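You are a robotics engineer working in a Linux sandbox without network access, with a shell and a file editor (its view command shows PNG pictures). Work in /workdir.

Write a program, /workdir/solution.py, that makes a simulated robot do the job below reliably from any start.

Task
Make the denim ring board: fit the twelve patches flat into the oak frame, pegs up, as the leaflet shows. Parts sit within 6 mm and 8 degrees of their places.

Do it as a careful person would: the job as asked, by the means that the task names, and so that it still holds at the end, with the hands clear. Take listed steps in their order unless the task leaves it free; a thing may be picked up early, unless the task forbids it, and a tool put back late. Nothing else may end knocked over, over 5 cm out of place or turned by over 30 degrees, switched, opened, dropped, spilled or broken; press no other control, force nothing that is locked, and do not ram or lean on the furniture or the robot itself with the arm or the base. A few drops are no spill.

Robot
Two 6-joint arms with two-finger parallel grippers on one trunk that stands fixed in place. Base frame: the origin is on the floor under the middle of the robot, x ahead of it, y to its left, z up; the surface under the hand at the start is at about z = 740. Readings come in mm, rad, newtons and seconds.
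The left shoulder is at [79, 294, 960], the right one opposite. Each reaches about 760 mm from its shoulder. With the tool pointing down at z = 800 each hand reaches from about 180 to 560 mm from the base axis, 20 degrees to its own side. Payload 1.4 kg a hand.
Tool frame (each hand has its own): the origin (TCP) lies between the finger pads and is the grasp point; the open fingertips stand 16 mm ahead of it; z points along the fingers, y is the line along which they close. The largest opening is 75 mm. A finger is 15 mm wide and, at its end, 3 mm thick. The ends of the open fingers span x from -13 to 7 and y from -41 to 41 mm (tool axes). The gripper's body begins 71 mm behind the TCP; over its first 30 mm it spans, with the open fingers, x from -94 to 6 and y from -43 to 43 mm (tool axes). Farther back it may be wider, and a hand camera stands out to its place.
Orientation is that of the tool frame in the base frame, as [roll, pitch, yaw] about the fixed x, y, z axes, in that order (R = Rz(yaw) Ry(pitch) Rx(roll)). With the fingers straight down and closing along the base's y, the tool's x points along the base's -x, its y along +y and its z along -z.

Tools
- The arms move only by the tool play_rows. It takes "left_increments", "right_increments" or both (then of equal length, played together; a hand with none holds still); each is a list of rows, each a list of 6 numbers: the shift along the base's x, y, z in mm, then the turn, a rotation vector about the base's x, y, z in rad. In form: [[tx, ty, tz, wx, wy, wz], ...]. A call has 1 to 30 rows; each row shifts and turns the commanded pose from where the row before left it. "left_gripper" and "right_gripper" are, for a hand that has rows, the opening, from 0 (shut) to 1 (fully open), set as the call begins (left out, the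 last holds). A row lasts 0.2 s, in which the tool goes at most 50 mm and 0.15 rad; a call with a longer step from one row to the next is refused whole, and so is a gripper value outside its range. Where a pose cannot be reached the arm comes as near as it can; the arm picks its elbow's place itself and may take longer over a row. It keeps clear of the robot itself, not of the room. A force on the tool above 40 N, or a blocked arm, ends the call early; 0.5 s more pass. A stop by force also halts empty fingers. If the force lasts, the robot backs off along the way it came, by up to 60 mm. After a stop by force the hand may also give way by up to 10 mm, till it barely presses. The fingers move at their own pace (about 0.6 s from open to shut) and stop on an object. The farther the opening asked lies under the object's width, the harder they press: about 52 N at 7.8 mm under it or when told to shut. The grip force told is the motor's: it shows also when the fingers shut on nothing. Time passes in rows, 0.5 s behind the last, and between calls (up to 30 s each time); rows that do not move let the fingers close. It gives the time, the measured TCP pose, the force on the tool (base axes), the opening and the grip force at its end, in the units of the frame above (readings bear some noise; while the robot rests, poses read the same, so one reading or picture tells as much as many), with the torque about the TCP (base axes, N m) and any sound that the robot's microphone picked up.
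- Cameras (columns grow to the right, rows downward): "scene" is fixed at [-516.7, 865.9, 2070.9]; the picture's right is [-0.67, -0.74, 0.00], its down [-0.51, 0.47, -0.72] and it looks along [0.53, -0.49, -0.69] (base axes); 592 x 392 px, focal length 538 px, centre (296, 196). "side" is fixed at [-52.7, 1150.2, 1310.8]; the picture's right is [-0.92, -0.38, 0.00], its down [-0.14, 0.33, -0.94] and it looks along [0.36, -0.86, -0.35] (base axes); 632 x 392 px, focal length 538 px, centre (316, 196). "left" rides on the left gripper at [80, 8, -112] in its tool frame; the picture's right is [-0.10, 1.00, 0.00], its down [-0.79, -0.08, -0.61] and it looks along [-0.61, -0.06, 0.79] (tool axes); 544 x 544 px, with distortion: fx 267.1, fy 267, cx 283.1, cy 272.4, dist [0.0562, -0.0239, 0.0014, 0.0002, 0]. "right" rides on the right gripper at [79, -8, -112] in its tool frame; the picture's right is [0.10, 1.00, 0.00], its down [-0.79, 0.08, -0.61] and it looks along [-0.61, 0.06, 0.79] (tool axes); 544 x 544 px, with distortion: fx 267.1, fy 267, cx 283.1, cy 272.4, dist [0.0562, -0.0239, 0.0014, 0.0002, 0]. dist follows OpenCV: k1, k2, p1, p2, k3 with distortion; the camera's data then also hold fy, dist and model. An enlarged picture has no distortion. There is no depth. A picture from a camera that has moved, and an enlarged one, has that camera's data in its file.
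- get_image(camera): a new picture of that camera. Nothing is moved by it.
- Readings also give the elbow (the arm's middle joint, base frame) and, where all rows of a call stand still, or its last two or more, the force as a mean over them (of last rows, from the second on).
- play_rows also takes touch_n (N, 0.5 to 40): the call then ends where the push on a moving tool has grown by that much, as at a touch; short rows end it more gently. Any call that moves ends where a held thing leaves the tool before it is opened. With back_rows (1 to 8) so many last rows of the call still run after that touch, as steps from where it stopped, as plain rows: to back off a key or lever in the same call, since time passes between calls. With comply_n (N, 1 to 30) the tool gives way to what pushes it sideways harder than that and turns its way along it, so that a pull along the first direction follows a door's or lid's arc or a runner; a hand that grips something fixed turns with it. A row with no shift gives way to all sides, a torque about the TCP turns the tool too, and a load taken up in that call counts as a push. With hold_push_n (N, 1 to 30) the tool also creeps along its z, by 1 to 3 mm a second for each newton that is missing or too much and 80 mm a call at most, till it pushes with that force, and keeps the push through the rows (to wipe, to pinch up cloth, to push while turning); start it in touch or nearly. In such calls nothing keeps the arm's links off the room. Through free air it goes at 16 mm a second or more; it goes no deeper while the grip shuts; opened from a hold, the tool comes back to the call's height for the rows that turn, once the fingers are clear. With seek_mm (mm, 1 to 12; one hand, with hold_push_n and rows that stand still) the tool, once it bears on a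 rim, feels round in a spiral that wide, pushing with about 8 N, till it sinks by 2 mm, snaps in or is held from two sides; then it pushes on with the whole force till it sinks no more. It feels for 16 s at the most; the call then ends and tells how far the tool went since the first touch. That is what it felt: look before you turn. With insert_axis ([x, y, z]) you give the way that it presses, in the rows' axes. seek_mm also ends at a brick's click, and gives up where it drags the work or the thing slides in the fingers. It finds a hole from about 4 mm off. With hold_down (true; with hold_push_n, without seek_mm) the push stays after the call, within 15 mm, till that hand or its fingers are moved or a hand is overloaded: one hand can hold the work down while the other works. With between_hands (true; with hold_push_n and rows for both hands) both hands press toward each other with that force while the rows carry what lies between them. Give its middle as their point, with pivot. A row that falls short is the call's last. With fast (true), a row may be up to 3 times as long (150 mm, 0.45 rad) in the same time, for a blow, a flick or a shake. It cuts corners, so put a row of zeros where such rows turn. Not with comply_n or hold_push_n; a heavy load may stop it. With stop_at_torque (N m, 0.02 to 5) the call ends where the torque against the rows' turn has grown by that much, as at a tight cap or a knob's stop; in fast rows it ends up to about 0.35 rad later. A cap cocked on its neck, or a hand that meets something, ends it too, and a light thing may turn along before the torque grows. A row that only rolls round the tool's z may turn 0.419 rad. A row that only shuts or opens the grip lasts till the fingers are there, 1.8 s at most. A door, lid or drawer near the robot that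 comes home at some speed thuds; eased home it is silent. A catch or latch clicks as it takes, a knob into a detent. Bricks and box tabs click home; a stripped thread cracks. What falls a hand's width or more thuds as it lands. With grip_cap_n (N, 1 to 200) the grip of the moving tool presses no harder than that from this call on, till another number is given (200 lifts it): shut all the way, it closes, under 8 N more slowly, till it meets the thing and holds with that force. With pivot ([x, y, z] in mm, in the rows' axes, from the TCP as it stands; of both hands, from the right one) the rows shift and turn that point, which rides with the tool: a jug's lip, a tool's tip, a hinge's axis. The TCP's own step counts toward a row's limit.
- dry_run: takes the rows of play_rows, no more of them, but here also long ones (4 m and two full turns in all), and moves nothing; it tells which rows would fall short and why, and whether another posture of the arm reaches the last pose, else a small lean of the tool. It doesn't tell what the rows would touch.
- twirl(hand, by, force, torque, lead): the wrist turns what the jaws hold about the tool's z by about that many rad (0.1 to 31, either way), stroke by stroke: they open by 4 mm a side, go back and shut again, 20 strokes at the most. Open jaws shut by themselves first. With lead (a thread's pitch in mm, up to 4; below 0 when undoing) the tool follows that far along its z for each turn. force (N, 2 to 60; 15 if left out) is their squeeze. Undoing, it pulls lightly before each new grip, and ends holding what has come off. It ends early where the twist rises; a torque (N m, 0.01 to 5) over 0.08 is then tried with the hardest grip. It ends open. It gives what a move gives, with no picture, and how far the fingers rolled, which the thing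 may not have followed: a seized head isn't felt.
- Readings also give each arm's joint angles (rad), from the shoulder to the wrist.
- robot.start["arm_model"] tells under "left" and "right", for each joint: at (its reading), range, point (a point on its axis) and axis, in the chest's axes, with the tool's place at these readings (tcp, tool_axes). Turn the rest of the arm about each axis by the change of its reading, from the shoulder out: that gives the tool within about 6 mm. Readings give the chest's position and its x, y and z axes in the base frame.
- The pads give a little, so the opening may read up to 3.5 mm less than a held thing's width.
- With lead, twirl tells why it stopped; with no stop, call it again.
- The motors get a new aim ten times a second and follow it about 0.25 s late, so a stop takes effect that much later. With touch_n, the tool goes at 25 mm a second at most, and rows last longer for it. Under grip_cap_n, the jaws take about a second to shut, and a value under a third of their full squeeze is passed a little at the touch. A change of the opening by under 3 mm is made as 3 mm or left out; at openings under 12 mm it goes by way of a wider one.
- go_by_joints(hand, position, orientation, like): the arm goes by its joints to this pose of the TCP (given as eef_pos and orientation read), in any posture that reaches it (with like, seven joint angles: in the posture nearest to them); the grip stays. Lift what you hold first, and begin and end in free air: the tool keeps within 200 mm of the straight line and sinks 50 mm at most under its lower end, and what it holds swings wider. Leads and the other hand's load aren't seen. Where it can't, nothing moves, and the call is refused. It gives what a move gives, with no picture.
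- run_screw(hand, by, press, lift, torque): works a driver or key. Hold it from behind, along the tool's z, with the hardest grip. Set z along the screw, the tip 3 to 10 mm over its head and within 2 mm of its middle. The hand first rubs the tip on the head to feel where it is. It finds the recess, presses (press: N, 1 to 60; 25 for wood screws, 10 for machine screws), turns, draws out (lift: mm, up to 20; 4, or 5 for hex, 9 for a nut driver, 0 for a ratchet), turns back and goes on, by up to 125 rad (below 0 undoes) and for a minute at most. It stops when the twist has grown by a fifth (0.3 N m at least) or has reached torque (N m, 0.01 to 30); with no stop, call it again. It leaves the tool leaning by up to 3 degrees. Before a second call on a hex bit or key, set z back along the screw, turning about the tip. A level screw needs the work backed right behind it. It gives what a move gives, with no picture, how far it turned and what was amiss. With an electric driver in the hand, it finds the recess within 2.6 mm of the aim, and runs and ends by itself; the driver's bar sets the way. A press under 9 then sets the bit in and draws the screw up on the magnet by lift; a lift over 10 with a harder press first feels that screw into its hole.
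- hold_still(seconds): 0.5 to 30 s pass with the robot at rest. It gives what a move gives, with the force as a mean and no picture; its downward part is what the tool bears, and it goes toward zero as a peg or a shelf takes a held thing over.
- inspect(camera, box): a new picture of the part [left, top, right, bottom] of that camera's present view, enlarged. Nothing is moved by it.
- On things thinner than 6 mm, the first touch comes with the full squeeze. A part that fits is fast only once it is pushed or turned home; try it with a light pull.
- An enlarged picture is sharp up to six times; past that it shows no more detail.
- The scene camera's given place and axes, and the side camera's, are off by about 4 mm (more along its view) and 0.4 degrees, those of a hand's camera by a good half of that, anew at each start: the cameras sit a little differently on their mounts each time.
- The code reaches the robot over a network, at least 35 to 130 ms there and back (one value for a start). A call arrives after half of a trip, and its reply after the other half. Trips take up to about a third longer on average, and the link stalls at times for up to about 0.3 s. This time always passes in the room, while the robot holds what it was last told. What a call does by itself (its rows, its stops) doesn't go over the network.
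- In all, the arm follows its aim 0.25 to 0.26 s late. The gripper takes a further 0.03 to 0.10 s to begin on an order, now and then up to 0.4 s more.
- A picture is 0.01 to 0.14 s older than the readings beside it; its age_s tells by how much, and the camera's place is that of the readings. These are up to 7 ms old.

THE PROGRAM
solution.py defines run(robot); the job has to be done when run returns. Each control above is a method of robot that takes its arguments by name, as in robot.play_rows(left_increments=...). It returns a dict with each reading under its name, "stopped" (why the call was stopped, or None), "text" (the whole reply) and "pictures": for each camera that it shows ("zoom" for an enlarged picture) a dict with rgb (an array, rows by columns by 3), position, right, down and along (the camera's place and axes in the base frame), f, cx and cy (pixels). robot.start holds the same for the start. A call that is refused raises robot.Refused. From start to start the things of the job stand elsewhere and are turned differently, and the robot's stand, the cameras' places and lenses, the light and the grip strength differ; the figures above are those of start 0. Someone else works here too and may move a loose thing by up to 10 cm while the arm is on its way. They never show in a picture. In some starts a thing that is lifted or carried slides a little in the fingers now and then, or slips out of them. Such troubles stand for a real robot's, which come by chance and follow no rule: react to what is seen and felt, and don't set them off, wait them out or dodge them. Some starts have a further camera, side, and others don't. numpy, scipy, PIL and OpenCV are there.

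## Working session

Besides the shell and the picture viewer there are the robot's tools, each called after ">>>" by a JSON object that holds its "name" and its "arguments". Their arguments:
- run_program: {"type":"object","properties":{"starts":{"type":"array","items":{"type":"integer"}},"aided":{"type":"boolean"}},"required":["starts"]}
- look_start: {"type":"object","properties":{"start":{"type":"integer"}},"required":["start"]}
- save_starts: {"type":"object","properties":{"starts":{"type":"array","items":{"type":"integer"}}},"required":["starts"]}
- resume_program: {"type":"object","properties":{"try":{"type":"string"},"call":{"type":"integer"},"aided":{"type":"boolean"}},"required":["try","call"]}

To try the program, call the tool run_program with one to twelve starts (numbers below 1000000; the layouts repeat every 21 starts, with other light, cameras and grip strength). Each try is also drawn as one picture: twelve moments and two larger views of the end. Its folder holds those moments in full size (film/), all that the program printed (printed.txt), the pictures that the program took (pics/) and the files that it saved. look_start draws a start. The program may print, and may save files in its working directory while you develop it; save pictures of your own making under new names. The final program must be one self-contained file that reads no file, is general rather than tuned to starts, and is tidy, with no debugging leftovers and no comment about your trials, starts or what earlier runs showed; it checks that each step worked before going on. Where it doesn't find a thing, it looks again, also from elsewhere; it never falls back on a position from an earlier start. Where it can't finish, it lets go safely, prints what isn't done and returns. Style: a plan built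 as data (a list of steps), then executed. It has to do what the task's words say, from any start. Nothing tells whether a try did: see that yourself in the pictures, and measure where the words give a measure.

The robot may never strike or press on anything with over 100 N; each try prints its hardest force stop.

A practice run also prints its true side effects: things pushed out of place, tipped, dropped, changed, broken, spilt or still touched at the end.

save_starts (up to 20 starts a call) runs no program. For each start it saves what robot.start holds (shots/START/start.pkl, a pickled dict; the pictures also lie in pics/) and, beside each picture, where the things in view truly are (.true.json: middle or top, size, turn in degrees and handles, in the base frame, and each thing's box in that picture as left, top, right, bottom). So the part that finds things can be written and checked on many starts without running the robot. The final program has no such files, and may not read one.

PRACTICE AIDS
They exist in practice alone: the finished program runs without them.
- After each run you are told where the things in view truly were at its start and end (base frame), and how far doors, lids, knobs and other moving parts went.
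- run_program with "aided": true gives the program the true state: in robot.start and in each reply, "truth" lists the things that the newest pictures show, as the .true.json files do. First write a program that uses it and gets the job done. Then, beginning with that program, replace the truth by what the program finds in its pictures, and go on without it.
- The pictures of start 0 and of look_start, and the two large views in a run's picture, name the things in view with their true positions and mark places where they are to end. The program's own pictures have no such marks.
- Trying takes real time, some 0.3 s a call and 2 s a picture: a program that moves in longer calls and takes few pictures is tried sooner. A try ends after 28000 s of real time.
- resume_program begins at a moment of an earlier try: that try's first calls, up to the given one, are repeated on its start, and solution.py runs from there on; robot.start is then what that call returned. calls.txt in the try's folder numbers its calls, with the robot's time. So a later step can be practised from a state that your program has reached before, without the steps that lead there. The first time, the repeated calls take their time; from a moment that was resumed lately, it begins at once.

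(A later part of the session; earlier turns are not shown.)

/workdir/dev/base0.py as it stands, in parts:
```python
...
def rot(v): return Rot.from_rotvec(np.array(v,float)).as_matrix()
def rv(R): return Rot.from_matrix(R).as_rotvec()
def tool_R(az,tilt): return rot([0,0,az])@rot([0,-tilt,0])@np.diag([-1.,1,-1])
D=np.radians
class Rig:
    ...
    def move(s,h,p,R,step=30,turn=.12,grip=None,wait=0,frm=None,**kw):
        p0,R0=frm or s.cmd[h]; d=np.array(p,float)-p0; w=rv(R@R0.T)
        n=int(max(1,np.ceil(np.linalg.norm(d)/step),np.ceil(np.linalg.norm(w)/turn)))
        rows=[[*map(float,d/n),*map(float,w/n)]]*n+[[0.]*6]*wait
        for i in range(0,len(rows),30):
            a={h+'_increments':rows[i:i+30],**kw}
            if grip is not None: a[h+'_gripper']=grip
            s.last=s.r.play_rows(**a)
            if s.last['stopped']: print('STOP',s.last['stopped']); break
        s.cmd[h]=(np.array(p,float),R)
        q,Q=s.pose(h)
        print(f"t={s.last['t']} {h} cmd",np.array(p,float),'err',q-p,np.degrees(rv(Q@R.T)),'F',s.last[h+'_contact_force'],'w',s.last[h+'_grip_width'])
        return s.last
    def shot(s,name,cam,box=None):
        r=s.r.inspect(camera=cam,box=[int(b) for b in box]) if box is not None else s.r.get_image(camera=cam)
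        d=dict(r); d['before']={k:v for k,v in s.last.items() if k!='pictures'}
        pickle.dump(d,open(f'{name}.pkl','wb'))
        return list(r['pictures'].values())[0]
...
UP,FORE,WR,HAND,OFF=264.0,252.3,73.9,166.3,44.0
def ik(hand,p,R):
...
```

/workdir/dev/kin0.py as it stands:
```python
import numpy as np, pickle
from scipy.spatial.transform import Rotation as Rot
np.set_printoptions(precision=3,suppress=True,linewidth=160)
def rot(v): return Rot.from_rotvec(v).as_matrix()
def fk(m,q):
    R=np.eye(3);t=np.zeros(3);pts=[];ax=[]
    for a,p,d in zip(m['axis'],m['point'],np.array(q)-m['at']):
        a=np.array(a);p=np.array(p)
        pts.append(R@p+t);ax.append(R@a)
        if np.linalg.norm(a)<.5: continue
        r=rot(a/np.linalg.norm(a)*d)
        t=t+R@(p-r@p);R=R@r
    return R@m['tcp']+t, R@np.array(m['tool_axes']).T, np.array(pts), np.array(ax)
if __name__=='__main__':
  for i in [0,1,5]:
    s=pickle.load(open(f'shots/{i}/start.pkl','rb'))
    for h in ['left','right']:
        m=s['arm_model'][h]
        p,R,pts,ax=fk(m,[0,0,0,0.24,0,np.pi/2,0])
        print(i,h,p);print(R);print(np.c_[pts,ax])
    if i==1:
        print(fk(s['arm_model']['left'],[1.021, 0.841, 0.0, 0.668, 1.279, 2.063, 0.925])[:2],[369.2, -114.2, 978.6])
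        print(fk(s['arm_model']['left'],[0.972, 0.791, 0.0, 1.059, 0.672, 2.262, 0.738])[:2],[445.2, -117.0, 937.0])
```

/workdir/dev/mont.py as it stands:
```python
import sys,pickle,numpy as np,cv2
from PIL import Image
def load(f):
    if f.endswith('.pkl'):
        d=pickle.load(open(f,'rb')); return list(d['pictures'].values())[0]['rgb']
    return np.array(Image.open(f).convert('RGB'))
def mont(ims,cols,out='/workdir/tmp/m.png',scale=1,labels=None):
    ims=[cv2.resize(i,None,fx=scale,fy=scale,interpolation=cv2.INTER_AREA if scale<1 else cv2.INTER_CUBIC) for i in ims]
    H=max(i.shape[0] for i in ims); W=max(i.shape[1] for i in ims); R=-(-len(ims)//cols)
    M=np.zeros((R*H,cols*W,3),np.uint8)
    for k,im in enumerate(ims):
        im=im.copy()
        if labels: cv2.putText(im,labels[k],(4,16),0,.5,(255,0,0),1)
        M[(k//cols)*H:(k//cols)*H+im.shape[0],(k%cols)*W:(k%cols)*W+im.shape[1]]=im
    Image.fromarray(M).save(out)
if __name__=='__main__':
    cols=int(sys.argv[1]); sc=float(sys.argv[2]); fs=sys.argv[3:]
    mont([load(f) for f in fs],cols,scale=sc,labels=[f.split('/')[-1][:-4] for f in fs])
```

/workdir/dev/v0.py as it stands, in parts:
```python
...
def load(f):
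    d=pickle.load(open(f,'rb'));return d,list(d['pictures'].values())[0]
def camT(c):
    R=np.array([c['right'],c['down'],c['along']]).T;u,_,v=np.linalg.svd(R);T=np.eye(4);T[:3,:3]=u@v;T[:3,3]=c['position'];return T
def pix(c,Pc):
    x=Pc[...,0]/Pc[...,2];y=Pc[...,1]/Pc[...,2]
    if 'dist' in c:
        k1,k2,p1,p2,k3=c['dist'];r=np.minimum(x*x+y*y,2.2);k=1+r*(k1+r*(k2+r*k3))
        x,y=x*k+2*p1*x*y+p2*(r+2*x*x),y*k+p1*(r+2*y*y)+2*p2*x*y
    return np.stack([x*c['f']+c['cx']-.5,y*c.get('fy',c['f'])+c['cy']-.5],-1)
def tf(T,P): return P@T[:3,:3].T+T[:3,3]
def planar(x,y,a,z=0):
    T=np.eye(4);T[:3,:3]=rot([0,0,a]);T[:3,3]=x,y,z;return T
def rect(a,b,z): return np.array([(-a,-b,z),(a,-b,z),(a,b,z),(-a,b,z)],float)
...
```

View /workdir/tmp/m.png

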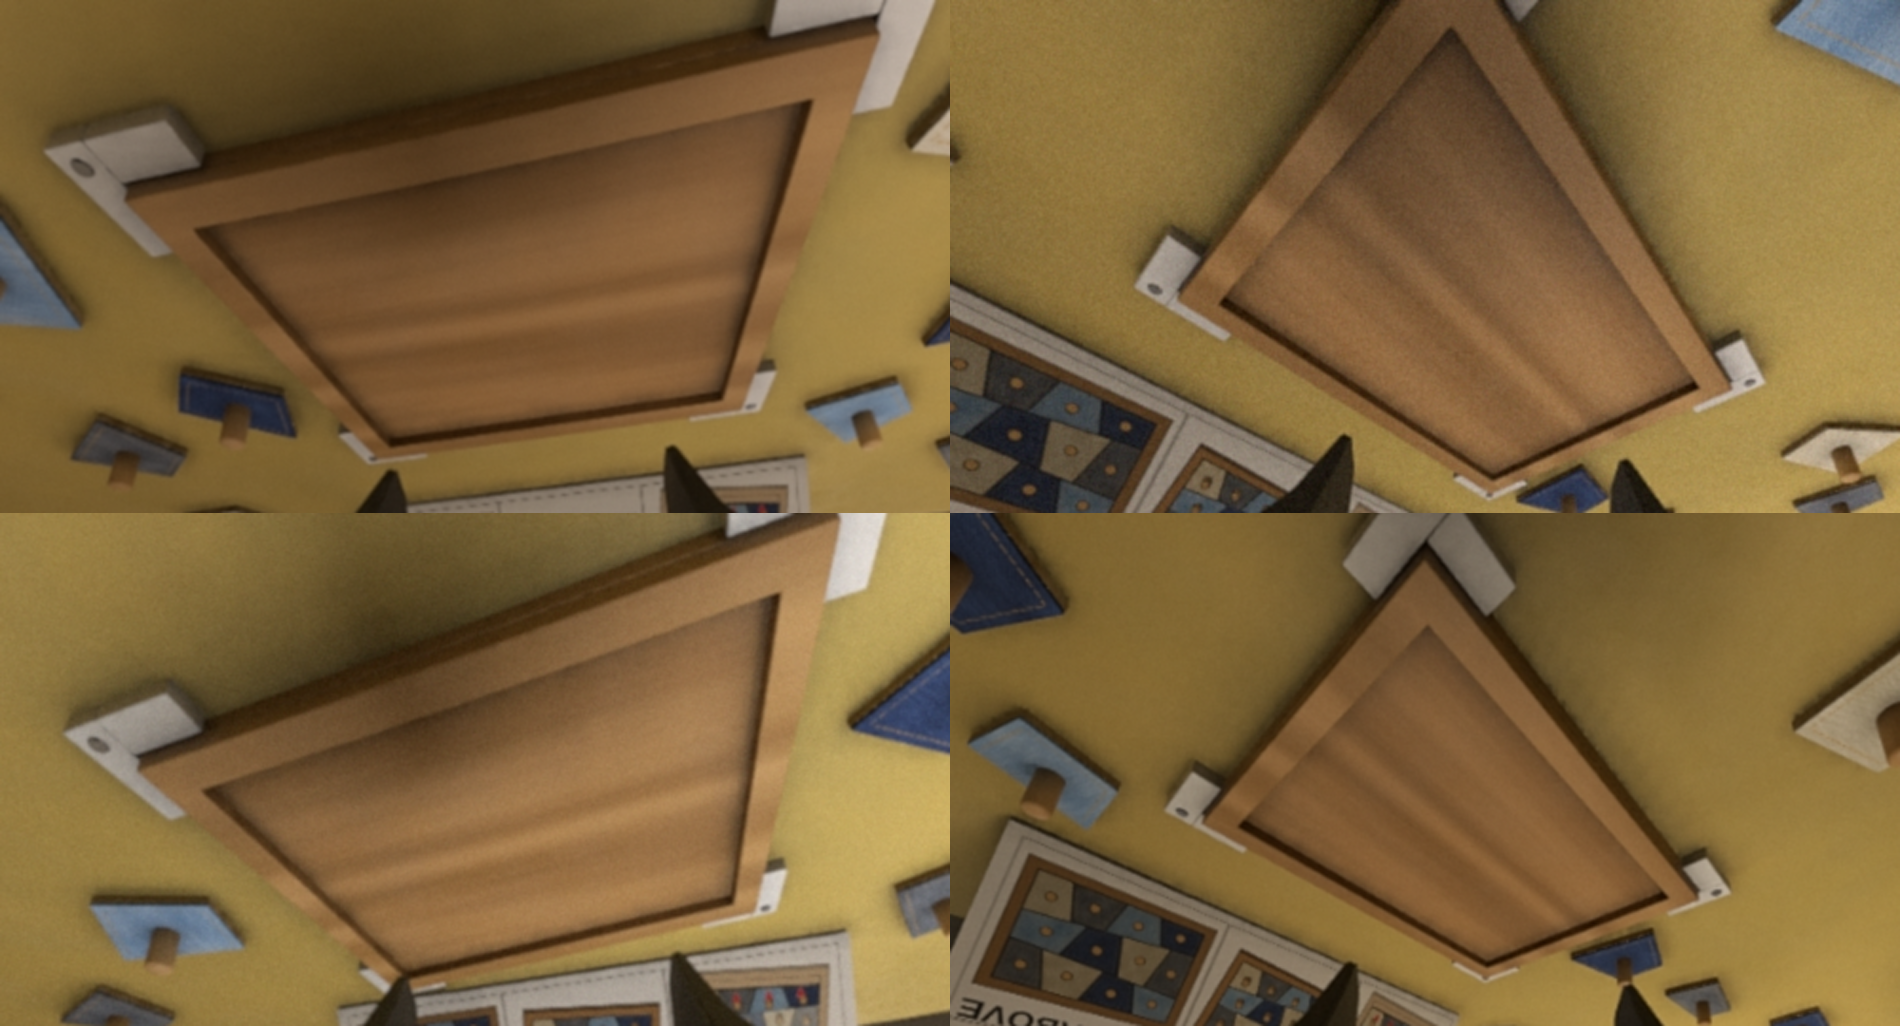

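```bash
cd /workdir/dev; cat > fit0.py <<'E'
from v0 import *
from scipy.ndimage import gaussian_filter1d
def se(x):
    T=np.eye(4);T[:3,:3]=rot(x[3:]);T[:3,3]=x[:3];return T
LUM=np.array([1,1,1])/3.;OAK=np.array([1,-1,0.])*3;BLUE=np.array([-.5,-.5,1])*1.2
def seg(a,b,n,trim=0):
    a=np.array(a,float);b=np.array(b,float);L=np.linalg.norm(b-a);t=np.linspace(trim/L,1-trim/L,n)
    return a+(b-a)*t[:,None],np.tile((b-a)/L,(n,1))
def frame_edges(eye,coarse,g=(116.5,88.5,18,9)):
    out=[];O=rect(132,104,18);I=rect(*g[:3])
    for k in range(4):
        a,b=O[k],O[(k+1)%4];t=(b-a)/np.linalg.norm(b-a);n=np.array([t[1],-t[0],0])
        wall=(eye-a)@n/(eye[2]-18)*18
        dz=np.array([0,0,18.])
        if coarse:
            out.append((*(seg(a-dz,b-dz,20,35) if wall>0 else seg(a,b,20,8)),OAK,0));continue
        if wall>3:
            out.append((*seg(a,b,24,6),LUM,1));out.append((*seg(a-dz,b-dz,16,35),-LUM,2))
        elif wall<0: out.append((*seg(a,b,24,35),OAK,3))
        out.append((*seg(I[k],I[(k+1)%4],24,6),-LUM,4))
    return np.concatenate([o[0] for o in out]),np.concatenate([o[1] for o in out]),np.concatenate([np.tile(o[2],(len(o[0]),1)) for o in out]),np.concatenate([[o[3]]*len(o[0]) for o in out])
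def measure(c,F,T,P,Dr,W,span,sig=.8):
    # W: response is positive where the inside (left of the tangent, seen from above) is higher
    Pc=tf(T,P);u=pix(c,Pc);t=pix(c,tf(T,P+Dr*.5))-u;t/=np.linalg.norm(t,axis=1)[:,None]
    n=np.c_[t[:,1],-t[:,0]]
    s=np.arange(-span-3,span+3.01,.5);k=np.arange(-2,2.1,1)
    G=(u[:,None,None]+n[:,None,None]*s[None,:,None,None]+t[:,None,None]*k[None,None,:,None]).astype('f')
    v=cv2.remap(F,G[...,0].reshape(len(u),-1),G[...,1].reshape(len(u),-1),cv2.INTER_LINEAR,borderMode=cv2.BORDER_REPLICATE).reshape(len(u),len(s),len(k),3).mean(2)
    r=gaussian_filter1d((v*W[:,None]).sum(2),sig*2,axis=1,order=1)*2
    j=(r*np.exp(-.5*(s/span)**2))[:,6:-6].argmax(1)+6;i=np.arange(len(u))
    a,b,d=r[i,j-1],r[i,j],r[i,j+1];off=s[j]+.5*np.clip(.5*(a-d)/np.minimum(a-2*b+d,-1e-9),-1,1)
    h,w=F.shape[:2];ok=(Pc[:,2]>30)&(u>4).all(1)&(u[:,0]<w-5)&(u[:,1]<h-5)&(b>.008)
    if 'dist' in c: ok&=u[:,1]<228+np.maximum(abs(u[:,0]-283)-90,0)*.9
    return u+n*off[:,None],n,ok,b
def fitframe(c,T,g=(116.5,88.5,18,9)):
    F=np.log(c['rgb'].astype('f')+10);x0=T.copy()
    for it,span in enumerate([35,25,15,8,5,4,3,2,2]):
        eye=np.linalg.inv(T)[:3,3];P,Dr,W,kind=frame_edges(eye,it<4,g)
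        m,n,ok,b=measure(c,F,T,P,Dr,W,span,1.5 if it<4 else .8)
        for _ in range(4):
            f=lambda x:((pix(c,tf(se(x)@T,P))-m)*n).sum(1)[ok]
            r=f(np.zeros(6));J=np.array([(f(e*h)-r)/h for e,h in zip(np.eye(6),[.01]*3+[1e-4]*3)]).T
            w=1/(1+(r/(span/4))**2)**2 if _ else 1/(1+(r/span)**2)
            H=J.T@(J*w[:,None])+np.diag([1/3**2]*3+[1]*3)*(1 if it<4 else .05)
            T=se(-np.linalg.solve(H,J.T@(w*r)))@T
    r=((pix(c,tf(T,P))-m)*n).sum(1)
    return T,r[ok],kind[ok],H
FY={'1':-120,'2':80,'9':-20,'11':30}
if __name__=='__main__':
    res=[];ims=[]
    for st in FY:
        for f in sorted(glob.glob(f'../runs/004_start{st}/*.pkl')):
            d,c=load(f);Fw=planar(510,FY[st],-np.pi/2,740)
            T,r,k,H=fitframe(c,np.linalg.inv(camT(c))@Fw)
            h='left' if 'left' in f else 'right'
            res.append(dict(st=st,h=h,f=f,read=camT(c),true=Fw@np.linalg.inv(T),r=r,k=k,H=H,b=d['before']))
    pickle.dump(res,open('../tmp/calib.pkl','wb'))
    print('median abs',np.array([np.median(abs(x['r'])) for x in res]))
    R=np.concatenate([x['r'] for x in res]);K=np.concatenate([x['k'] for x in res])
    for k in range(1,5): print(k,np.median(R[K==k]),np.median(abs(R[K==k])))
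    for x in res[:16]+res[48:64]:
        b=x['b'];h=x['h'];Tt=np.eye(4);Tt[:3,:3]=Rot.from_euler('xyz',b[h+'_orientation']).as_matrix();Tt[:3,3]=b[h+'_eef_pos']
        tt=x['true']@np.linalg.inv(x['read'])@Tt
        print(x['f'][-18:-4],np.array(b[h+'_joint angles']),'dp',tt[:3,3]-Tt[:3,3],'dr tool',np.degrees(rv(Tt[:3,:3].T@tt[:3,:3])))
E
python3 fit0.py
```

```text
median abs [0.84 0.14 0.14 0.15 0.13 0.15 0.17 0.14 0.19 0.12 0.23 0.83 0.19 0.79 0.16 0.17 0.31 0.11 0.18 1.04 0.1  0.23 0.43 0.1  0.11 0.43 0.16 0.37 0.18 0.09 0.09 0.08 0.14 0.31 0.14 0.14 0.21 0.14 0.23
 0.31 0.12 0.27 0.15 0.17 0.25 0.14 0.18 0.17 0.24 0.4  0.24 0.22 0.34 0.19 0.24 0.34 0.38 0.24 0.26 0.27 0.22 0.36 0.2  0.27 0.21 0.16 0.23 0.17 0.12 0.15 0.13 0.19 0.14 0.12 0.36 0.22 0.2  0.59
 0.18 0.27 0.13 0.17 0.15 0.64 0.11 0.84 0.38 1.25 1.05 0.87 0.11 0.99 0.26 0.62 0.17 1.13 0.17 0.23 0.16 0.21 0.1  0.14 0.31 0.13 0.07 0.15 0.46 0.19 0.31 0.16 0.17 0.1  0.24 0.17 0.32 0.19 0.63
 0.07 0.17 0.33 0.31 0.24 0.2  0.32 0.29 0.17 0.36 0.14]
1 -0.0329147384198219 0.16670249304137363
2 -0.12373446104401033 0.5350853145198233
3 0.0019767666965888886 0.19325541794979867
4 0.019410288881953033 0.1855192433855823
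_start1/left00 [0.82 0.65 0.   1.51 0.35 1.74 0.23] dp [  7.55   6.01 -35.95] dr tool [-5.06 -8.21  0.7 ]
_start1/left01 [0.91 0.91 0.   0.85 0.99 1.91 0.7 ] dp [ 3.81  2.18 -6.7 ] dr tool [-2.64 -1.21 -2.59]
_start1/left02 [ 0.54  0.7   0.    1.2   0.8   1.16 -0.71] dp [-0.07 -0.91 -7.53] dr tool [-1.27  2.72 -3.3 ]
_start1/left03 [ 0.67  0.69  0.    1.3   0.63  1.38 -0.3 ] dp [ 1.79  0.79 -6.33] dr tool [-2.04  2.25 -3.16]
_start1/left04 [ 0.52  0.57  0.    1.37  0.74  1.18 -0.64] dp [-0.78 -1.39 -7.39] dr tool [-1.66  2.69 -3.25]
_start1/left05 [ 0.69  0.9   0.    0.77  1.1   1.43 -0.32] dp [ 1.58  1.03 -6.24] dr tool [-2.17  2.12 -3.14]
_start1/left06 [0.85 0.93 0.   0.69 1.16 1.76 0.47] dp [ 2.62 -0.02 -6.17] dr tool [-3.24 -0.21 -2.74]
_start1/left07 [0.78 0.4  0.   1.56 0.63 1.6  0.04] dp [ 1.03 -0.49 -5.14] dr tool [-2.72  1.07 -2.7 ]
_start1/left08 [0.81 0.73 0.   1.19 0.72 1.69 0.23] dp [ 2.93  1.28 -6.1 ] dr tool [-2.91  0.51 -2.74]
_start1/left09 [ 0.74  0.73  0.    1.04  0.94  1.54 -0.06] dp [ 0.55 -0.35 -6.3 ] dr tool [-2.71  1.25 -2.81]
_start1/left10 [1.16 0.94 0.   0.74 1.25 2.23 1.25] dp [-8.84  7.37  4.83] dr tool [-1.25 -3.37 -2.48]
_start1/left11 [0.85 0.57 0.   1.62 0.32 1.78 0.28] dp [ 11.93   4.68 -38.79] dr tool [-4.56 -8.03  0.51]
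_start1/left12 [ 0.75  0.5   0.    1.47  0.66  1.57 -0.  ] dp [ 1.19  0.03 -5.54] dr tool [-2.65  1.26 -2.78]
_start1/left13 [0.84 1.1  0.   0.62 1.01 1.85 0.57] dp [ 1.98 22.02  0.28] dr tool [ 0.15 -0.37 -3.05]
_start1/left14 [0.93 0.68 0.   1.15 0.9  1.87 0.59] dp [ 3.73  1.11 -6.35] dr tool [-2.89 -0.8  -2.65]
_start1/left15 [ 0.57  0.84  0.    0.82  1.13  1.26 -0.7 ] dp [-1.96 -2.07 -6.96] dr tool [-1.95  3.19 -3.12]
start2/right00 [ 0.62  0.78  0.    0.98  1.02  1.42 -0.38] dp [-1.09 -3.46 -3.33] dr tool [-1.    0.21  2.87]
start2/right01 [0.79 0.75 0.   1.01 1.   1.74 0.41] dp [-8.42 -5.31  4.  ] dr tool [-1.22 -1.18  1.97]
start2/right02 [ 0.7   0.3   0.    1.7   0.58  1.57 -0.02] dp [-12.36  -3.74   9.71] dr tool [-0.21  0.13  1.86]
start2/right03 [ 0.58  0.74  0.    0.74  1.35  1.4  -0.51] dp [-2.25  0.55 -3.  ] dr tool [-1.42  0.18  2.6 ]
start2/right04 [0.74 0.62 0.   1.37 0.64 1.66 0.17] dp [-6.39 -4.67  1.62] dr tool [-0.78 -1.14  1.72]
start2/right05 [ 0.67  0.62  0.    1.23  0.86  1.52 -0.12] dp [-9.27 -3.48 11.14] dr tool [-0.2  -0.11  2.  ]
start2/right06 [1.12 0.72 0.   1.14 1.04 2.22 1.2 ] dp [-8.76  4.2   3.1 ] dr tool [0.67 0.97 1.72]
start2/right07 [0.8  0.88 0.   0.82 1.11 1.78 0.56] dp [-5.76 -3.15  6.15] dr tool [-1.33 -0.01  2.11]
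start2/right08 [0.79 0.47 0.   1.77 0.26 1.75 0.23] dp [-6.63 -2.52 -0.46] dr tool [-0.86 -0.22  1.42]
start2/right09 [ 0.67  0.4   0.    1.6   0.62  1.52 -0.08] dp [-12.    -3.86   7.69] dr tool [-0.22 -0.09  2.06]
start2/right10 [0.79 0.9  0.   1.01 0.81 1.82 0.52] dp [-1.39 -4.16  2.36] dr tool [-1.7   0.24  2.33]
start2/right11 [0.87 0.54 0.   1.36 0.79 1.85 0.54] dp [-4.33 -4.52  6.56] dr tool [-1.51  1.48  2.06]
start2/right12 [ 0.5   0.74  0.    1.    1.08  1.23 -0.78] dp [-3.81 -0.7  -3.01] dr tool [-1.17 -0.57  2.62]
start2/right13 [0.86 0.82 0.   1.04 0.91 1.93 0.75] dp [-2.46 -0.03  5.54] dr tool [-0.53  1.42  2.08]
start2/right14 [ 0.41  0.89  0.    0.72  1.3   1.1  -1.09] dp [-5.43 -1.39 -1.62] dr tool [-0.63 -1.2   2.72]
start2/right15 [ 0.53  0.79  0.    1.28  0.58  1.13 -0.67] dp [ -3.25 -27.55   7.18] dr tool [ 0.59 -0.71  1.62]
```

```bash
cd /workdir/dev; cat > cal1.py <<'E'
from fit0 import *
from kin0 import fk
from scipy.optimize import least_squares
res=pickle.load(open('../tmp/calib.pkl','rb'))
J=[0,1,3,4,5,6]
def feats(x):
    m=pickle.load(open(f'../shots/{x["st"]}/start.pkl','rb'))['arm_model'][x['h']]
    q=np.array(x['b'][x['h']+'_joint angles']);p,R,pts,ax=fk(m,q);pts=pts[J]+[0,0,960];ax=ax[J];p=p+[0,0,960]
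    masses=[(1,(pts[1]+pts[2])/2,1.5),(2,(pts[2]+pts[3])/2,1.0),(3,pts[4],.45),(4,pts[5],.4),(5,p-100*R[:,2]-40*R[:,0],.8)]
    tau=np.array([sum(ax[j]@np.cross(c-pts[j],[0,0,-9.81*w])/1000 for k,c,w in masses if k>=j) for j in range(6)])
    x.update(pts=pts,ax=ax,tau=tau,p=p,R=R)
def joint_T(x,dq):
    T=np.eye(4)
    for a,p,d in zip(x['ax'],x['pts'],dq):
        M=np.eye(4);M[:3,:3]=rot(a*d);M[:3,3]=p-M[:3,:3]@p;T=T@M
    return T
def pred(x,v):
    return joint_T(x,np.radians(v[:6]+v[12:18]*x['tau']))@x['read']@se(np.r_[v[6:9],np.radians(v[9:12])])
def err(x,v):
    E=np.linalg.inv(pred(x,v))@x['true'];return np.r_[E[:3,3],rv(E[:3,:3])]
for x in res: feats(x)
sig=np.r_[[3]*6,[2.5]*3,[.3]*3,.001,.3,.3,1,1,1]
def solve(X):
    def f(v): return np.r_[np.concatenate([err(x,v)/np.r_[[.7]*3,[.003]*3] for x in X]),v/sig]
    return least_squares(f,np.zeros(18),loss='soft_l1').x
if __name__=='__main__':
  for st in FY:
    for h in ('left','right'):
        A=[x for x in res if x['st']==st and x['h']==h]
        v=solve([x for x in A if np.median(abs(x['r']))<.3])
        Fw=planar(510,FY[st],-np.pi/2,740)
        for x in A:
            d,c=load(x['f']);F=np.log(c['rgb'].astype('f')+10);T=np.linalg.inv(pred(x,v))@Fw
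            for span in (5,4,3,2,2):
                P,Dr,W,kind=frame_edges(np.linalg.inv(T)[:3,3],False);m,n,ok,b=measure(c,F,T,P,Dr,W,span)
                for _ in range(3):
                    f=lambda y:((pix(c,tf(se(y)@T,P))-m)*n).sum(1)[ok]
                    r=f(np.zeros(6));Jc=np.array([(f(e*k)-r)/k for e,k in zip(np.eye(6),[.01]*3+[1e-4]*3)]).T
                    w=1/(1+(r/(span/3))**2)**2*np.where(kind[ok]==2,.2,1);T=se(-np.linalg.solve(Jc.T@(Jc*w[:,None])+1e-3*np.eye(6),Jc.T@(w*r)))@T
            x['true']=Fw@np.linalg.inv(T);x['r']=r
        v=solve(A);E=np.array([err(x,v) for x in A]);E[:,3:]*=57.3
        print(st,h,'dq',v[:6],'cam',v[6:12],'comp',v[13:18]);print('     resid std',E.std(0),'max',abs(E).max(0),'fit',np.median([np.median(abs(x['r'])) for x in A]).round(2))
  print(res[0]['tau'],res[1]['tau'])
  pickle.dump(res,open('../tmp/calib2.pkl','wb'))
E
python3 cal1.py
```

```text
1 left dq [0.673 0.17  0.395 0.434 3.07  3.426] cam [ 1.029 -0.162  4.091  0.217 -0.015 -0.08 ] comp [ 0.028 -0.076  0.149 -0.604 -0.001]
     resid std [1.19  1.182 0.484 0.083 0.163 0.113] max [2.156 3.372 0.969 0.159 0.368 0.294] fit 0.16
1 right dq [-1.2    1.36  -0.359  1.515 -1.193  2.222] cam [-0.263  1.69   0.093  0.267  0.19   0.184] comp [-0.071 -0.011  0.087 -1.261 -0.004]
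     resid std [1.73  1.487 0.75  0.253 0.211 0.254] max [2.907 3.444 2.434 0.611 0.413 0.652] fit 0.13
2 left dq [ 0.724 -0.173 -0.729 -0.109  1.797 -1.458] cam [-0.915 -0.927  2.281  0.208  0.216  0.236] comp [ 0.019  0.111  0.301 -0.452 -0.   ]
     resid std [1.187 1.146 0.474 0.104 0.098 0.116] max [2.321 2.039 1.261 0.26  0.293 0.214] fit 0.16
2 right dq [-0.655 -3.647  2.922 -4.193 -1.661  1.819] cam [  2.38   18.189 -12.87   -0.433  -0.17   -0.192] comp [0.377 0.045 1.56  0.261 0.002]
     resid std [6.552 8.303 4.385 1.086 0.923 1.186] max [15.352 20.657  8.912  2.254  1.817  2.688] fit 0.26
9 left dq [ 0.438  0.722 -1.21   0.412  1.621 -2.566] cam [0.101 3.803 0.84  0.276 0.038 0.057] comp [ 0.008  0.158  0.074 -1.198 -0.   ]
     resid std [1.18  1.035 0.739 0.09  0.17  0.118] max [3.129 2.198 1.957 0.197 0.438 0.299] fit 0.17
9 right dq [ 0.482 -7.556  2.813 -4.976 -1.013 -1.2  ] cam [ 7.817 -7.056 -0.757 -0.118 -0.152 -0.288] comp [0.385 0.027 1.671 0.631 0.001]
     resid std [1.88  2.625 1.819 0.462 0.22  0.27 ] max [4.441 5.095 3.767 1.203 0.492 0.654] fit 0.14
11 left dq [0.422 1.021 0.06  1.356 1.724 2.5  ] cam [ 3.469  3.277  1.108  0.182  0.108 -0.018] comp [-0.04  -0.035  0.353 -0.649 -0.001]
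     resid std [2.739 1.933 2.088 0.264 0.245 0.332] max [8.928 4.129 4.314 0.705 0.769 0.993] fit 0.14
11 right dq [-0.925 -4.281  0.778 -0.419 -1.356 -2.822] cam [ 5.743  0.613 -1.884 -0.497  0.218  0.017] comp [ 0.251  0.272 -0.164  1.456  0.001]
     resid std [ 6.848 12.347  4.91   1.765  0.977  0.637] max [20.776 32.81  10.906  3.726  2.825  1.332] fit 0.22
[ 0.    11.536  6.222  1.212 -0.081 -0.   ] [ 0.    13.1    6.143  0.829 -0.186 -0.   ]
```

```bash
cd /workdir; sed -i 's/^        print(f"t={s.last/        if s.talk: print(f"t={s.last/; s/s.n=0$/s.n=0; s.talk=False/' dev/base0.py; cat >> dev/base0.py <<'E'
def fkq(hand,q):
    s=1 if hand=='left' else -1
    A=rot([0,0,-s*q[0]]); ry=lambda a:rot([0,a,0])
    pit=q[1]+q[3]+q[4]
    W=np.array([20.,0,0])+ry(q[1])@[0,0,UP]+ry(q[1]+q[3]-.24)@[0,0,FORE]+ry(pit)@[0,0,WR]
    R=A@ry(pit)@rot([-s*(q[5]-np.pi/2),0,0])@rot([0,0,-s*q[6]])
    return np.array([60,300*s,960])+A@W+R@[OFF,0,HAND],R
def path(g,h,poses,**kw):
    rows=[];p0,R0=g.cmd[h]
    for p,R in poses:
        rows.append([*map(float,p-p0),*map(float,rv(R@R0.T))]);p0,R0=p,R
    g.last=g.r.play_rows(**{h+'_increments':rows},**kw);g.cmd[h]=(p0,R0)
    if g.last['stopped']: print('STOP',g.last['stopped'])
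    return g.last
E
cat > dev/e4.py <<'E'
def run(robot):
    g=Rig(robot); rng=np.random.default_rng(1); log=[]
    fr=[t for t in robot.start['truth'] if t['name']=='oak frame'];F=np.array(fr[0]['centre'])
    g.move('right',[250,-450,1000],tool_R(D(-20),0))
    h='left';R=tool_R(D(-25),D(25));p=F+[20,60,90]
    g.move(h,p+[0,0,60],R);g.move(h,p,R)
    q0=ik(h,p,R)[0]
    def rec(tag,q): log.append((tag,q.copy(),{k:v for k,v in g.last.items() if k not in('pictures','truth','text')}))
    rec('init',q0)
    for j in (0,1,3,4,5,6):
        st=D(.12 if j<4 else .2)
        for k in [1,2,3,4,5,6,7,8,7,6,5,4,3,2,1,0,-1,-2,-3,-4,-3,-2,-1,0]:
            q=q0.copy();q[j]+=k*st;path(g,h,[fkq(h,q)]);rec(f'j{j}',q)
    g.last=robot.hold_still(seconds=3);rec('wait',q)
    g.last=robot.hold_still(seconds=10);rec('wait',q)
    for mode in ('plain','d1','d2','d3'):
        for n in range(10):
            q=ik(h,p+rng.uniform(-3,3,3),rot(rng.uniform(-.01,.01,3))@R)[0]
            amp={'plain':[],'d1':np.linspace(1,0,12),'d2':np.linspace(1.6,0,16),'d3':np.linspace(.8,0,12)}[mode]
            seq=[fkq(h,q+a*(-1)**i*D(np.array([.7,-.7,0,.7,.9,.9,.9]))) for i,a in enumerate(amp) for _ in range(2 if mode=='d3' else 1)]+[fkq(h,q)]
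            path(g,h,seq);rec(mode,q)
            if n<5: g.shot(f'{mode}{n}',h)
    pickle.dump(log,open('log.pk','wb'))
E
cat dev/base0.py dev/e4.py > solution.py; cd dev; python3 -c "
from base0 import *
for h in ('left','right'):
    q=np.array([.5,.6,0,1.2,.7,1.9,.6]);print(ik(h,*fkq(h,q)))"
```

```text
(array([0.5, 0.6, 0. , 1.2, 0.7, 1.9, 0.6]), np.float64(58.312652104175925))
(array([0.5, 0.6, 0. , 1.2, 0.7, 1.9, 0.6]), np.float64(58.312652104175925))
```

>>> {"name": "run_program", "arguments": {"starts": [9,11], "aided": true}}

```text
start 9: the program ran to its end; ended at 268 s after 209 calls; force stops 0; side effects: none; picture: runs/005_start9/film.png
truly, at the start (base frame, mm): dark denim patch middle [251.0, -224.0, 758.0], turned -122.0 degrees; pale denim patch middle [520.0, 337.0, 758.0], turned 166.0 degrees; grey denim patch middle [579.0, -370.0, 758.0], turned -70.0 degrees; cream denim patch middle [648.0, 350.0, 758.0], turned 172.0 degrees; grey denim patch middle [671.0, 250.0, 758.0], turned 115.0 degrees; cream denim patch middle [406.0, -436.0, 758.0], turned -159.0 degrees; dark denim patch middle [491.0, 192.0, 758.0], turned 135.0 degrees; pale denim patch middle [501.0, -248.0, 758.0], turned 72.0 degrees; pale denim patch middle [657.0, -502.0, 758.0], turned -22.0 degrees; dark denim patch middle [501.0, 469.0, 758.0], turned -28.0 degrees; cream denim patch middle [717.0, -340.0, 758.0], turned 168.0 degrees; grey denim patch middle [315.0, 248.0, 758.0], turned -62.0 degrees; oak frame middle [510.0, -20.0, 749.0], turned -90.0 degrees
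truly, at the end (base frame, mm): dark denim patch middle [251.0, -224.0, 758.0], turned -122.0 degrees; pale denim patch middle [520.0, 337.0, 758.0], turned 166.0 degrees; grey denim patch middle [579.0, -370.0, 758.0], turned -70.0 degrees; cream denim patch middle [648.0, 350.0, 758.0], turned 172.0 degrees; grey denim patch middle [671.0, 250.0, 758.0], turned 115.0 degrees; cream denim patch middle [406.0, -436.0, 758.0], turned -159.0 degrees; dark denim patch middle [491.0, 192.0, 758.0], turned 135.0 degrees; pale denim patch middle [501.0, -248.0, 758.0], turned 72.0 degrees; pale denim patch middle [657.0, -502.0, 758.0], turned -22.0 degrees; dark denim patch middle [501.0, 469.0, 758.0], turned -28.0 degrees; cream denim patch middle [717.0, -340.0, 758.0], turned 168.0 degrees; grey denim patch middle [315.0, 248.0, 758.0], turned -62.0 degrees; oak frame middle [510.0, -20.0, 749.0], turned -90.0 degrees; leaflet middle [761.0, -28.0, 873.0], turned -97.0 degrees

start 11: the program ran to its end; ended at 268 s after 209 calls; force stops 0; side effects: none; picture: runs/005_start11/film.png
truly, at the start (base frame, mm): dark denim patch middle [557.0, -221.0, 758.0], turned -38.0 degrees; pale denim patch middle [729.0, 326.0, 758.0], turned -25.0 degrees; grey denim patch middle [646.0, -326.0, 758.0], turned 173.0 degrees; cream denim patch middle [292.0, 87.0, 758.0], turned -169.0 degrees; grey denim patch middle [473.0, 361.0, 758.0], turned -178.0 degrees; cream denim patch middle [346.0, -348.0, 758.0], turned -11.0 degrees; dark denim patch middle [496.0, 226.0, 758.0], turned -180.0 degrees; pale denim patch middle [275.0, -161.0, 758.0], turned 90.0 degrees; pale denim patch middle [657.0, -167.0, 758.0], turned 70.0 degrees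; dark denim patch middle [417.0, 491.0, 758.0], turned 88.0 degrees; cream denim patch middle [447.0, -221.0, 758.0], turned 70.0 degrees; grey denim patch middle [605.0, 443.0, 758.0], turned 86.0 degrees; oak frame middle [510.0, 30.0, 749.0], turned -90.0 degrees
truly, at the end (base frame, mm): dark denim patch middle [557.0, -221.0, 758.0], turned -38.0 degrees; pale denim patch middle [729.0, 326.0, 758.0], turned -25.0 degrees; grey denim patch middle [646.0, -326.0, 758.0], turned 173.0 degrees; cream denim patch middle [292.0, 87.0, 758.0], turned -169.0 degrees; grey denim patch middle [473.0, 361.0, 758.0], turned -178.0 degrees; cream denim patch middle [346.0, -348.0, 758.0], turned -11.0 degrees; dark denim patch middle [496.0, 226.0, 758.0], turned -180.0 degrees; pale denim patch middle [275.0, -161.0, 758.0], turned 90.0 degrees; pale denim patch middle [657.0, -167.0, 758.0], turned 70.0 degrees; dark denim patch middle [417.0, 491.0, 758.0], turned 88.0 degrees; cream denim patch middle [447.0, -221.0, 758.0], turned 70.0 degrees; grey denim patch middle [605.0, 443.0, 758.0], turned 86.0 degrees; oak frame middle [510.0, 30.0, 749.0], turned -90.0 degrees; leaflet middle [824.0, 30.0, 873.0], turned -90.0 degrees
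```

```bash
cd /workdir/dev; python3 - <<'E'
from base0 import *
for st in (9,11):
    L=pickle.load(open(f'../runs/005_start{st}/log.pk','rb'))
    def meas(r): return np.array(r['left_eef_pos']),Rot.from_euler('xyz',r['left_orientation']).as_matrix()
    q0=L[0][1]
    print('init',np.degrees(np.array(L[0][2]['left_joint angles'])-q0))
    for j in (0,1,3,4,5,6):
        X=[l for l in L if l[0]==f'j{j}']
        if j in(0,4) and st==9: print('cmd',np.degrees([l[1][j]-q0[j] for l in X]))
        print(j,np.degrees([l[2]['left_joint angles'][j]-q0[j] for l in X]))
    print([meas(l[2])[0] for l in L[144:147]])
    for m in ('plain','d1','d2','d3'):
        X=[l for l in L if l[0]==m]
        E=np.array([np.r_[meas(l[2])[0]-fkq('left',l[1])[0],np.degrees(np.array(l[2]['left_joint angles'])-l[1])] for l in X])
        print(m,'mean',E.mean(0),'std',E.std(0),'dt',round(X[-1][2]['t']-X[-2][2]['t'],1))
E
```

```text
init [-0.08 -0.71  0.   -0.15  0.73  0.02  0.33]
cmd [ 0.12  0.24  0.36  0.48  0.6   0.72  0.84  0.96  0.84  0.72  0.6   0.48  0.36  0.24  0.12  0.   -0.12 -0.24 -0.36 -0.48 -0.36 -0.24 -0.12  0.  ]
0 [-0.2   0.09  0.09  0.2   0.49  0.61  0.84  0.84  0.84  0.61  0.61  0.49  0.49  0.43  0.32  0.2   0.03 -0.08 -0.08 -0.2  -0.08 -0.2  -0.08  0.03]
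1 [-0.13 -0.02  0.27  0.15  0.38  0.67  0.67  1.07  1.18  1.18  1.07  1.18  0.95  0.95  0.95  0.78  0.78  0.67  0.55  0.38  0.15 -0.02  0.09  0.09]
3 [-0.44 -0.04  0.42  0.76  0.76  0.82  0.76  0.65  0.65  0.42 -0.04 -0.04 -0.04 -0.56 -0.56 -0.56 -0.67 -0.67 -0.67 -0.84 -0.44 -0.15 -0.15 -0.15]
cmd [ 0.2  0.4  0.6  0.8  1.   1.2  1.4  1.6  1.4  1.2  1.   0.8  0.6  0.4  0.2  0.  -0.2 -0.4 -0.6 -0.8 -0.6 -0.4 -0.2  0. ]
4 [ 0.04  0.45  0.33  0.62  0.62  1.36  1.36  1.93  1.93  1.93  1.42  1.42  1.65  1.53  1.02  1.02  0.16  0.56  0.45 -0.47 -0.24 -0.18 -0.24  0.16]
5 [ 0.13  0.02  0.53  0.53  0.53  1.11  1.11  1.51  1.45  1.45  1.22  1.22  0.94  0.82  0.42  0.42  0.42 -0.27 -0.27 -0.5  -0.38 -0.38 -0.27 -0.27]
6 [ 0.21  0.21  0.21  0.39  0.9   0.9   1.19  1.19  1.19  1.19  1.19  1.19  0.9   0.9   0.5   0.5   0.1   0.1  -0.3  -0.3  -0.3  -0.3  -0.3  -0.02]
[array([530.3,  38.9, 840.1]), array([530.3,  38.9, 840.1]), array([530.3,  38.9, 840.1])]
plain mean [-0.03  0.07  0.06 -0.01  0.17  0.   -0.38  0.36 -0.07  0.04] std [1.   1.26 3.35 0.12 0.51 0.   0.64 0.52 0.18 0.13] dt 0.7
d1 mean [-0.12 -0.65  0.6   0.07  0.22  0.   -0.58  0.52  0.04  0.05] std [0.7  0.47 1.26 0.08 0.18 0.   0.26 0.17 0.09 0.07] dt 3.1
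d2 mean [-0.79 -0.73 -0.46  0.1   0.23  0.   -0.39  0.43 -0.05  0.05] std [0.64 0.5  1.57 0.08 0.12 0.   0.32 0.28 0.07 0.07] dt 3.9
d3 mean [-0.38 -0.81 -0.75  0.08  0.35  0.   -0.53  0.43 -0.01  0.07] std [0.45 0.4  0.85 0.06 0.16 0.   0.27 0.21 0.11 0.12] dt 5.5
init [ 0.1  -0.35  0.   -0.05  0.16  0.14  0.2 ]
0 [ 0.16  0.28  0.39  0.39  0.56  0.68  0.68  0.79  0.68  0.68  0.56  0.51  0.56  0.51  0.39  0.28  0.1  -0.01 -0.13 -0.41 -0.3  -0.24 -0.13 -0.01]
1 [0.05 0.05 0.33 0.33 0.33 0.51 0.73 0.73 0.73 0.73 0.73 0.73 0.73 0.73 0.73 0.73 0.45 0.51 0.45 0.33 0.22 0.22 0.22 0.22]
3 [-0.45  0.01  0.35  0.52  0.52  0.92  0.92  0.92  0.75  0.64  0.64 -0.28 -0.28 -0.45 -0.05 -0.39 -0.85 -0.85 -0.17 -0.45 -0.45 -0.17 -0.05  0.24]
4 [-0.07  0.04  0.16  0.73  1.13  1.07  1.07  1.13  1.53  1.53  1.07  1.07  1.25  1.13  0.04  0.04  0.33  0.33  0.33 -0.36 -0.36 -0.47 -0.13 -0.07]
5 [ 0.14  0.14  0.6   0.6   0.6   1.    1.    1.4   1.34  1.34  1.11  1.23  0.94  0.43  0.54  0.2   0.2   0.14  0.14 -0.66 -0.78 -0.6  -0.6  -0.09]
6 [ 0.09  0.49  0.49  0.78  0.78  1.18  1.18  1.46  1.41  1.46  1.18  1.18  1.18  0.89  0.6   0.32 -0.03 -0.08 -0.08 -0.31 -0.31 -0.31 -0.31 -0.03]
[array([529.8,  89.4, 838.9]), array([529.8,  89.4, 839.1]), array([529.8,  89.4, 839.1])]
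plain mean [-0.65 -1.04  0.38  0.13 -0.07  0.   -0.03  0.1   0.03  0.16] std [0.95 1.27 2.4  0.14 0.39 0.   0.37 0.28 0.16 0.18] dt 0.8
d1 mean [-0.59 -0.51 -0.27  0.06  0.06  0.   -0.06  0.14 -0.04 -0.01] std [0.89 0.72 1.2  0.09 0.11 0.   0.3  0.2  0.11 0.1 ] dt 3.2
d2 mean [-0.39 -0.3  -0.42  0.03  0.08  0.   -0.1   0.14 -0.01  0.01] std [0.62 0.47 0.77 0.06 0.08 0.   0.2  0.17 0.1  0.11] dt 4.0
d3 mean [-1.73 -0.28 -0.28  0.1  -0.3   0.    0.6  -0.24 -0.03  0.03] std [1.09 0.43 1.3  0.06 0.25 0.   0.44 0.26 0.06 0.09] dt 5.6
```

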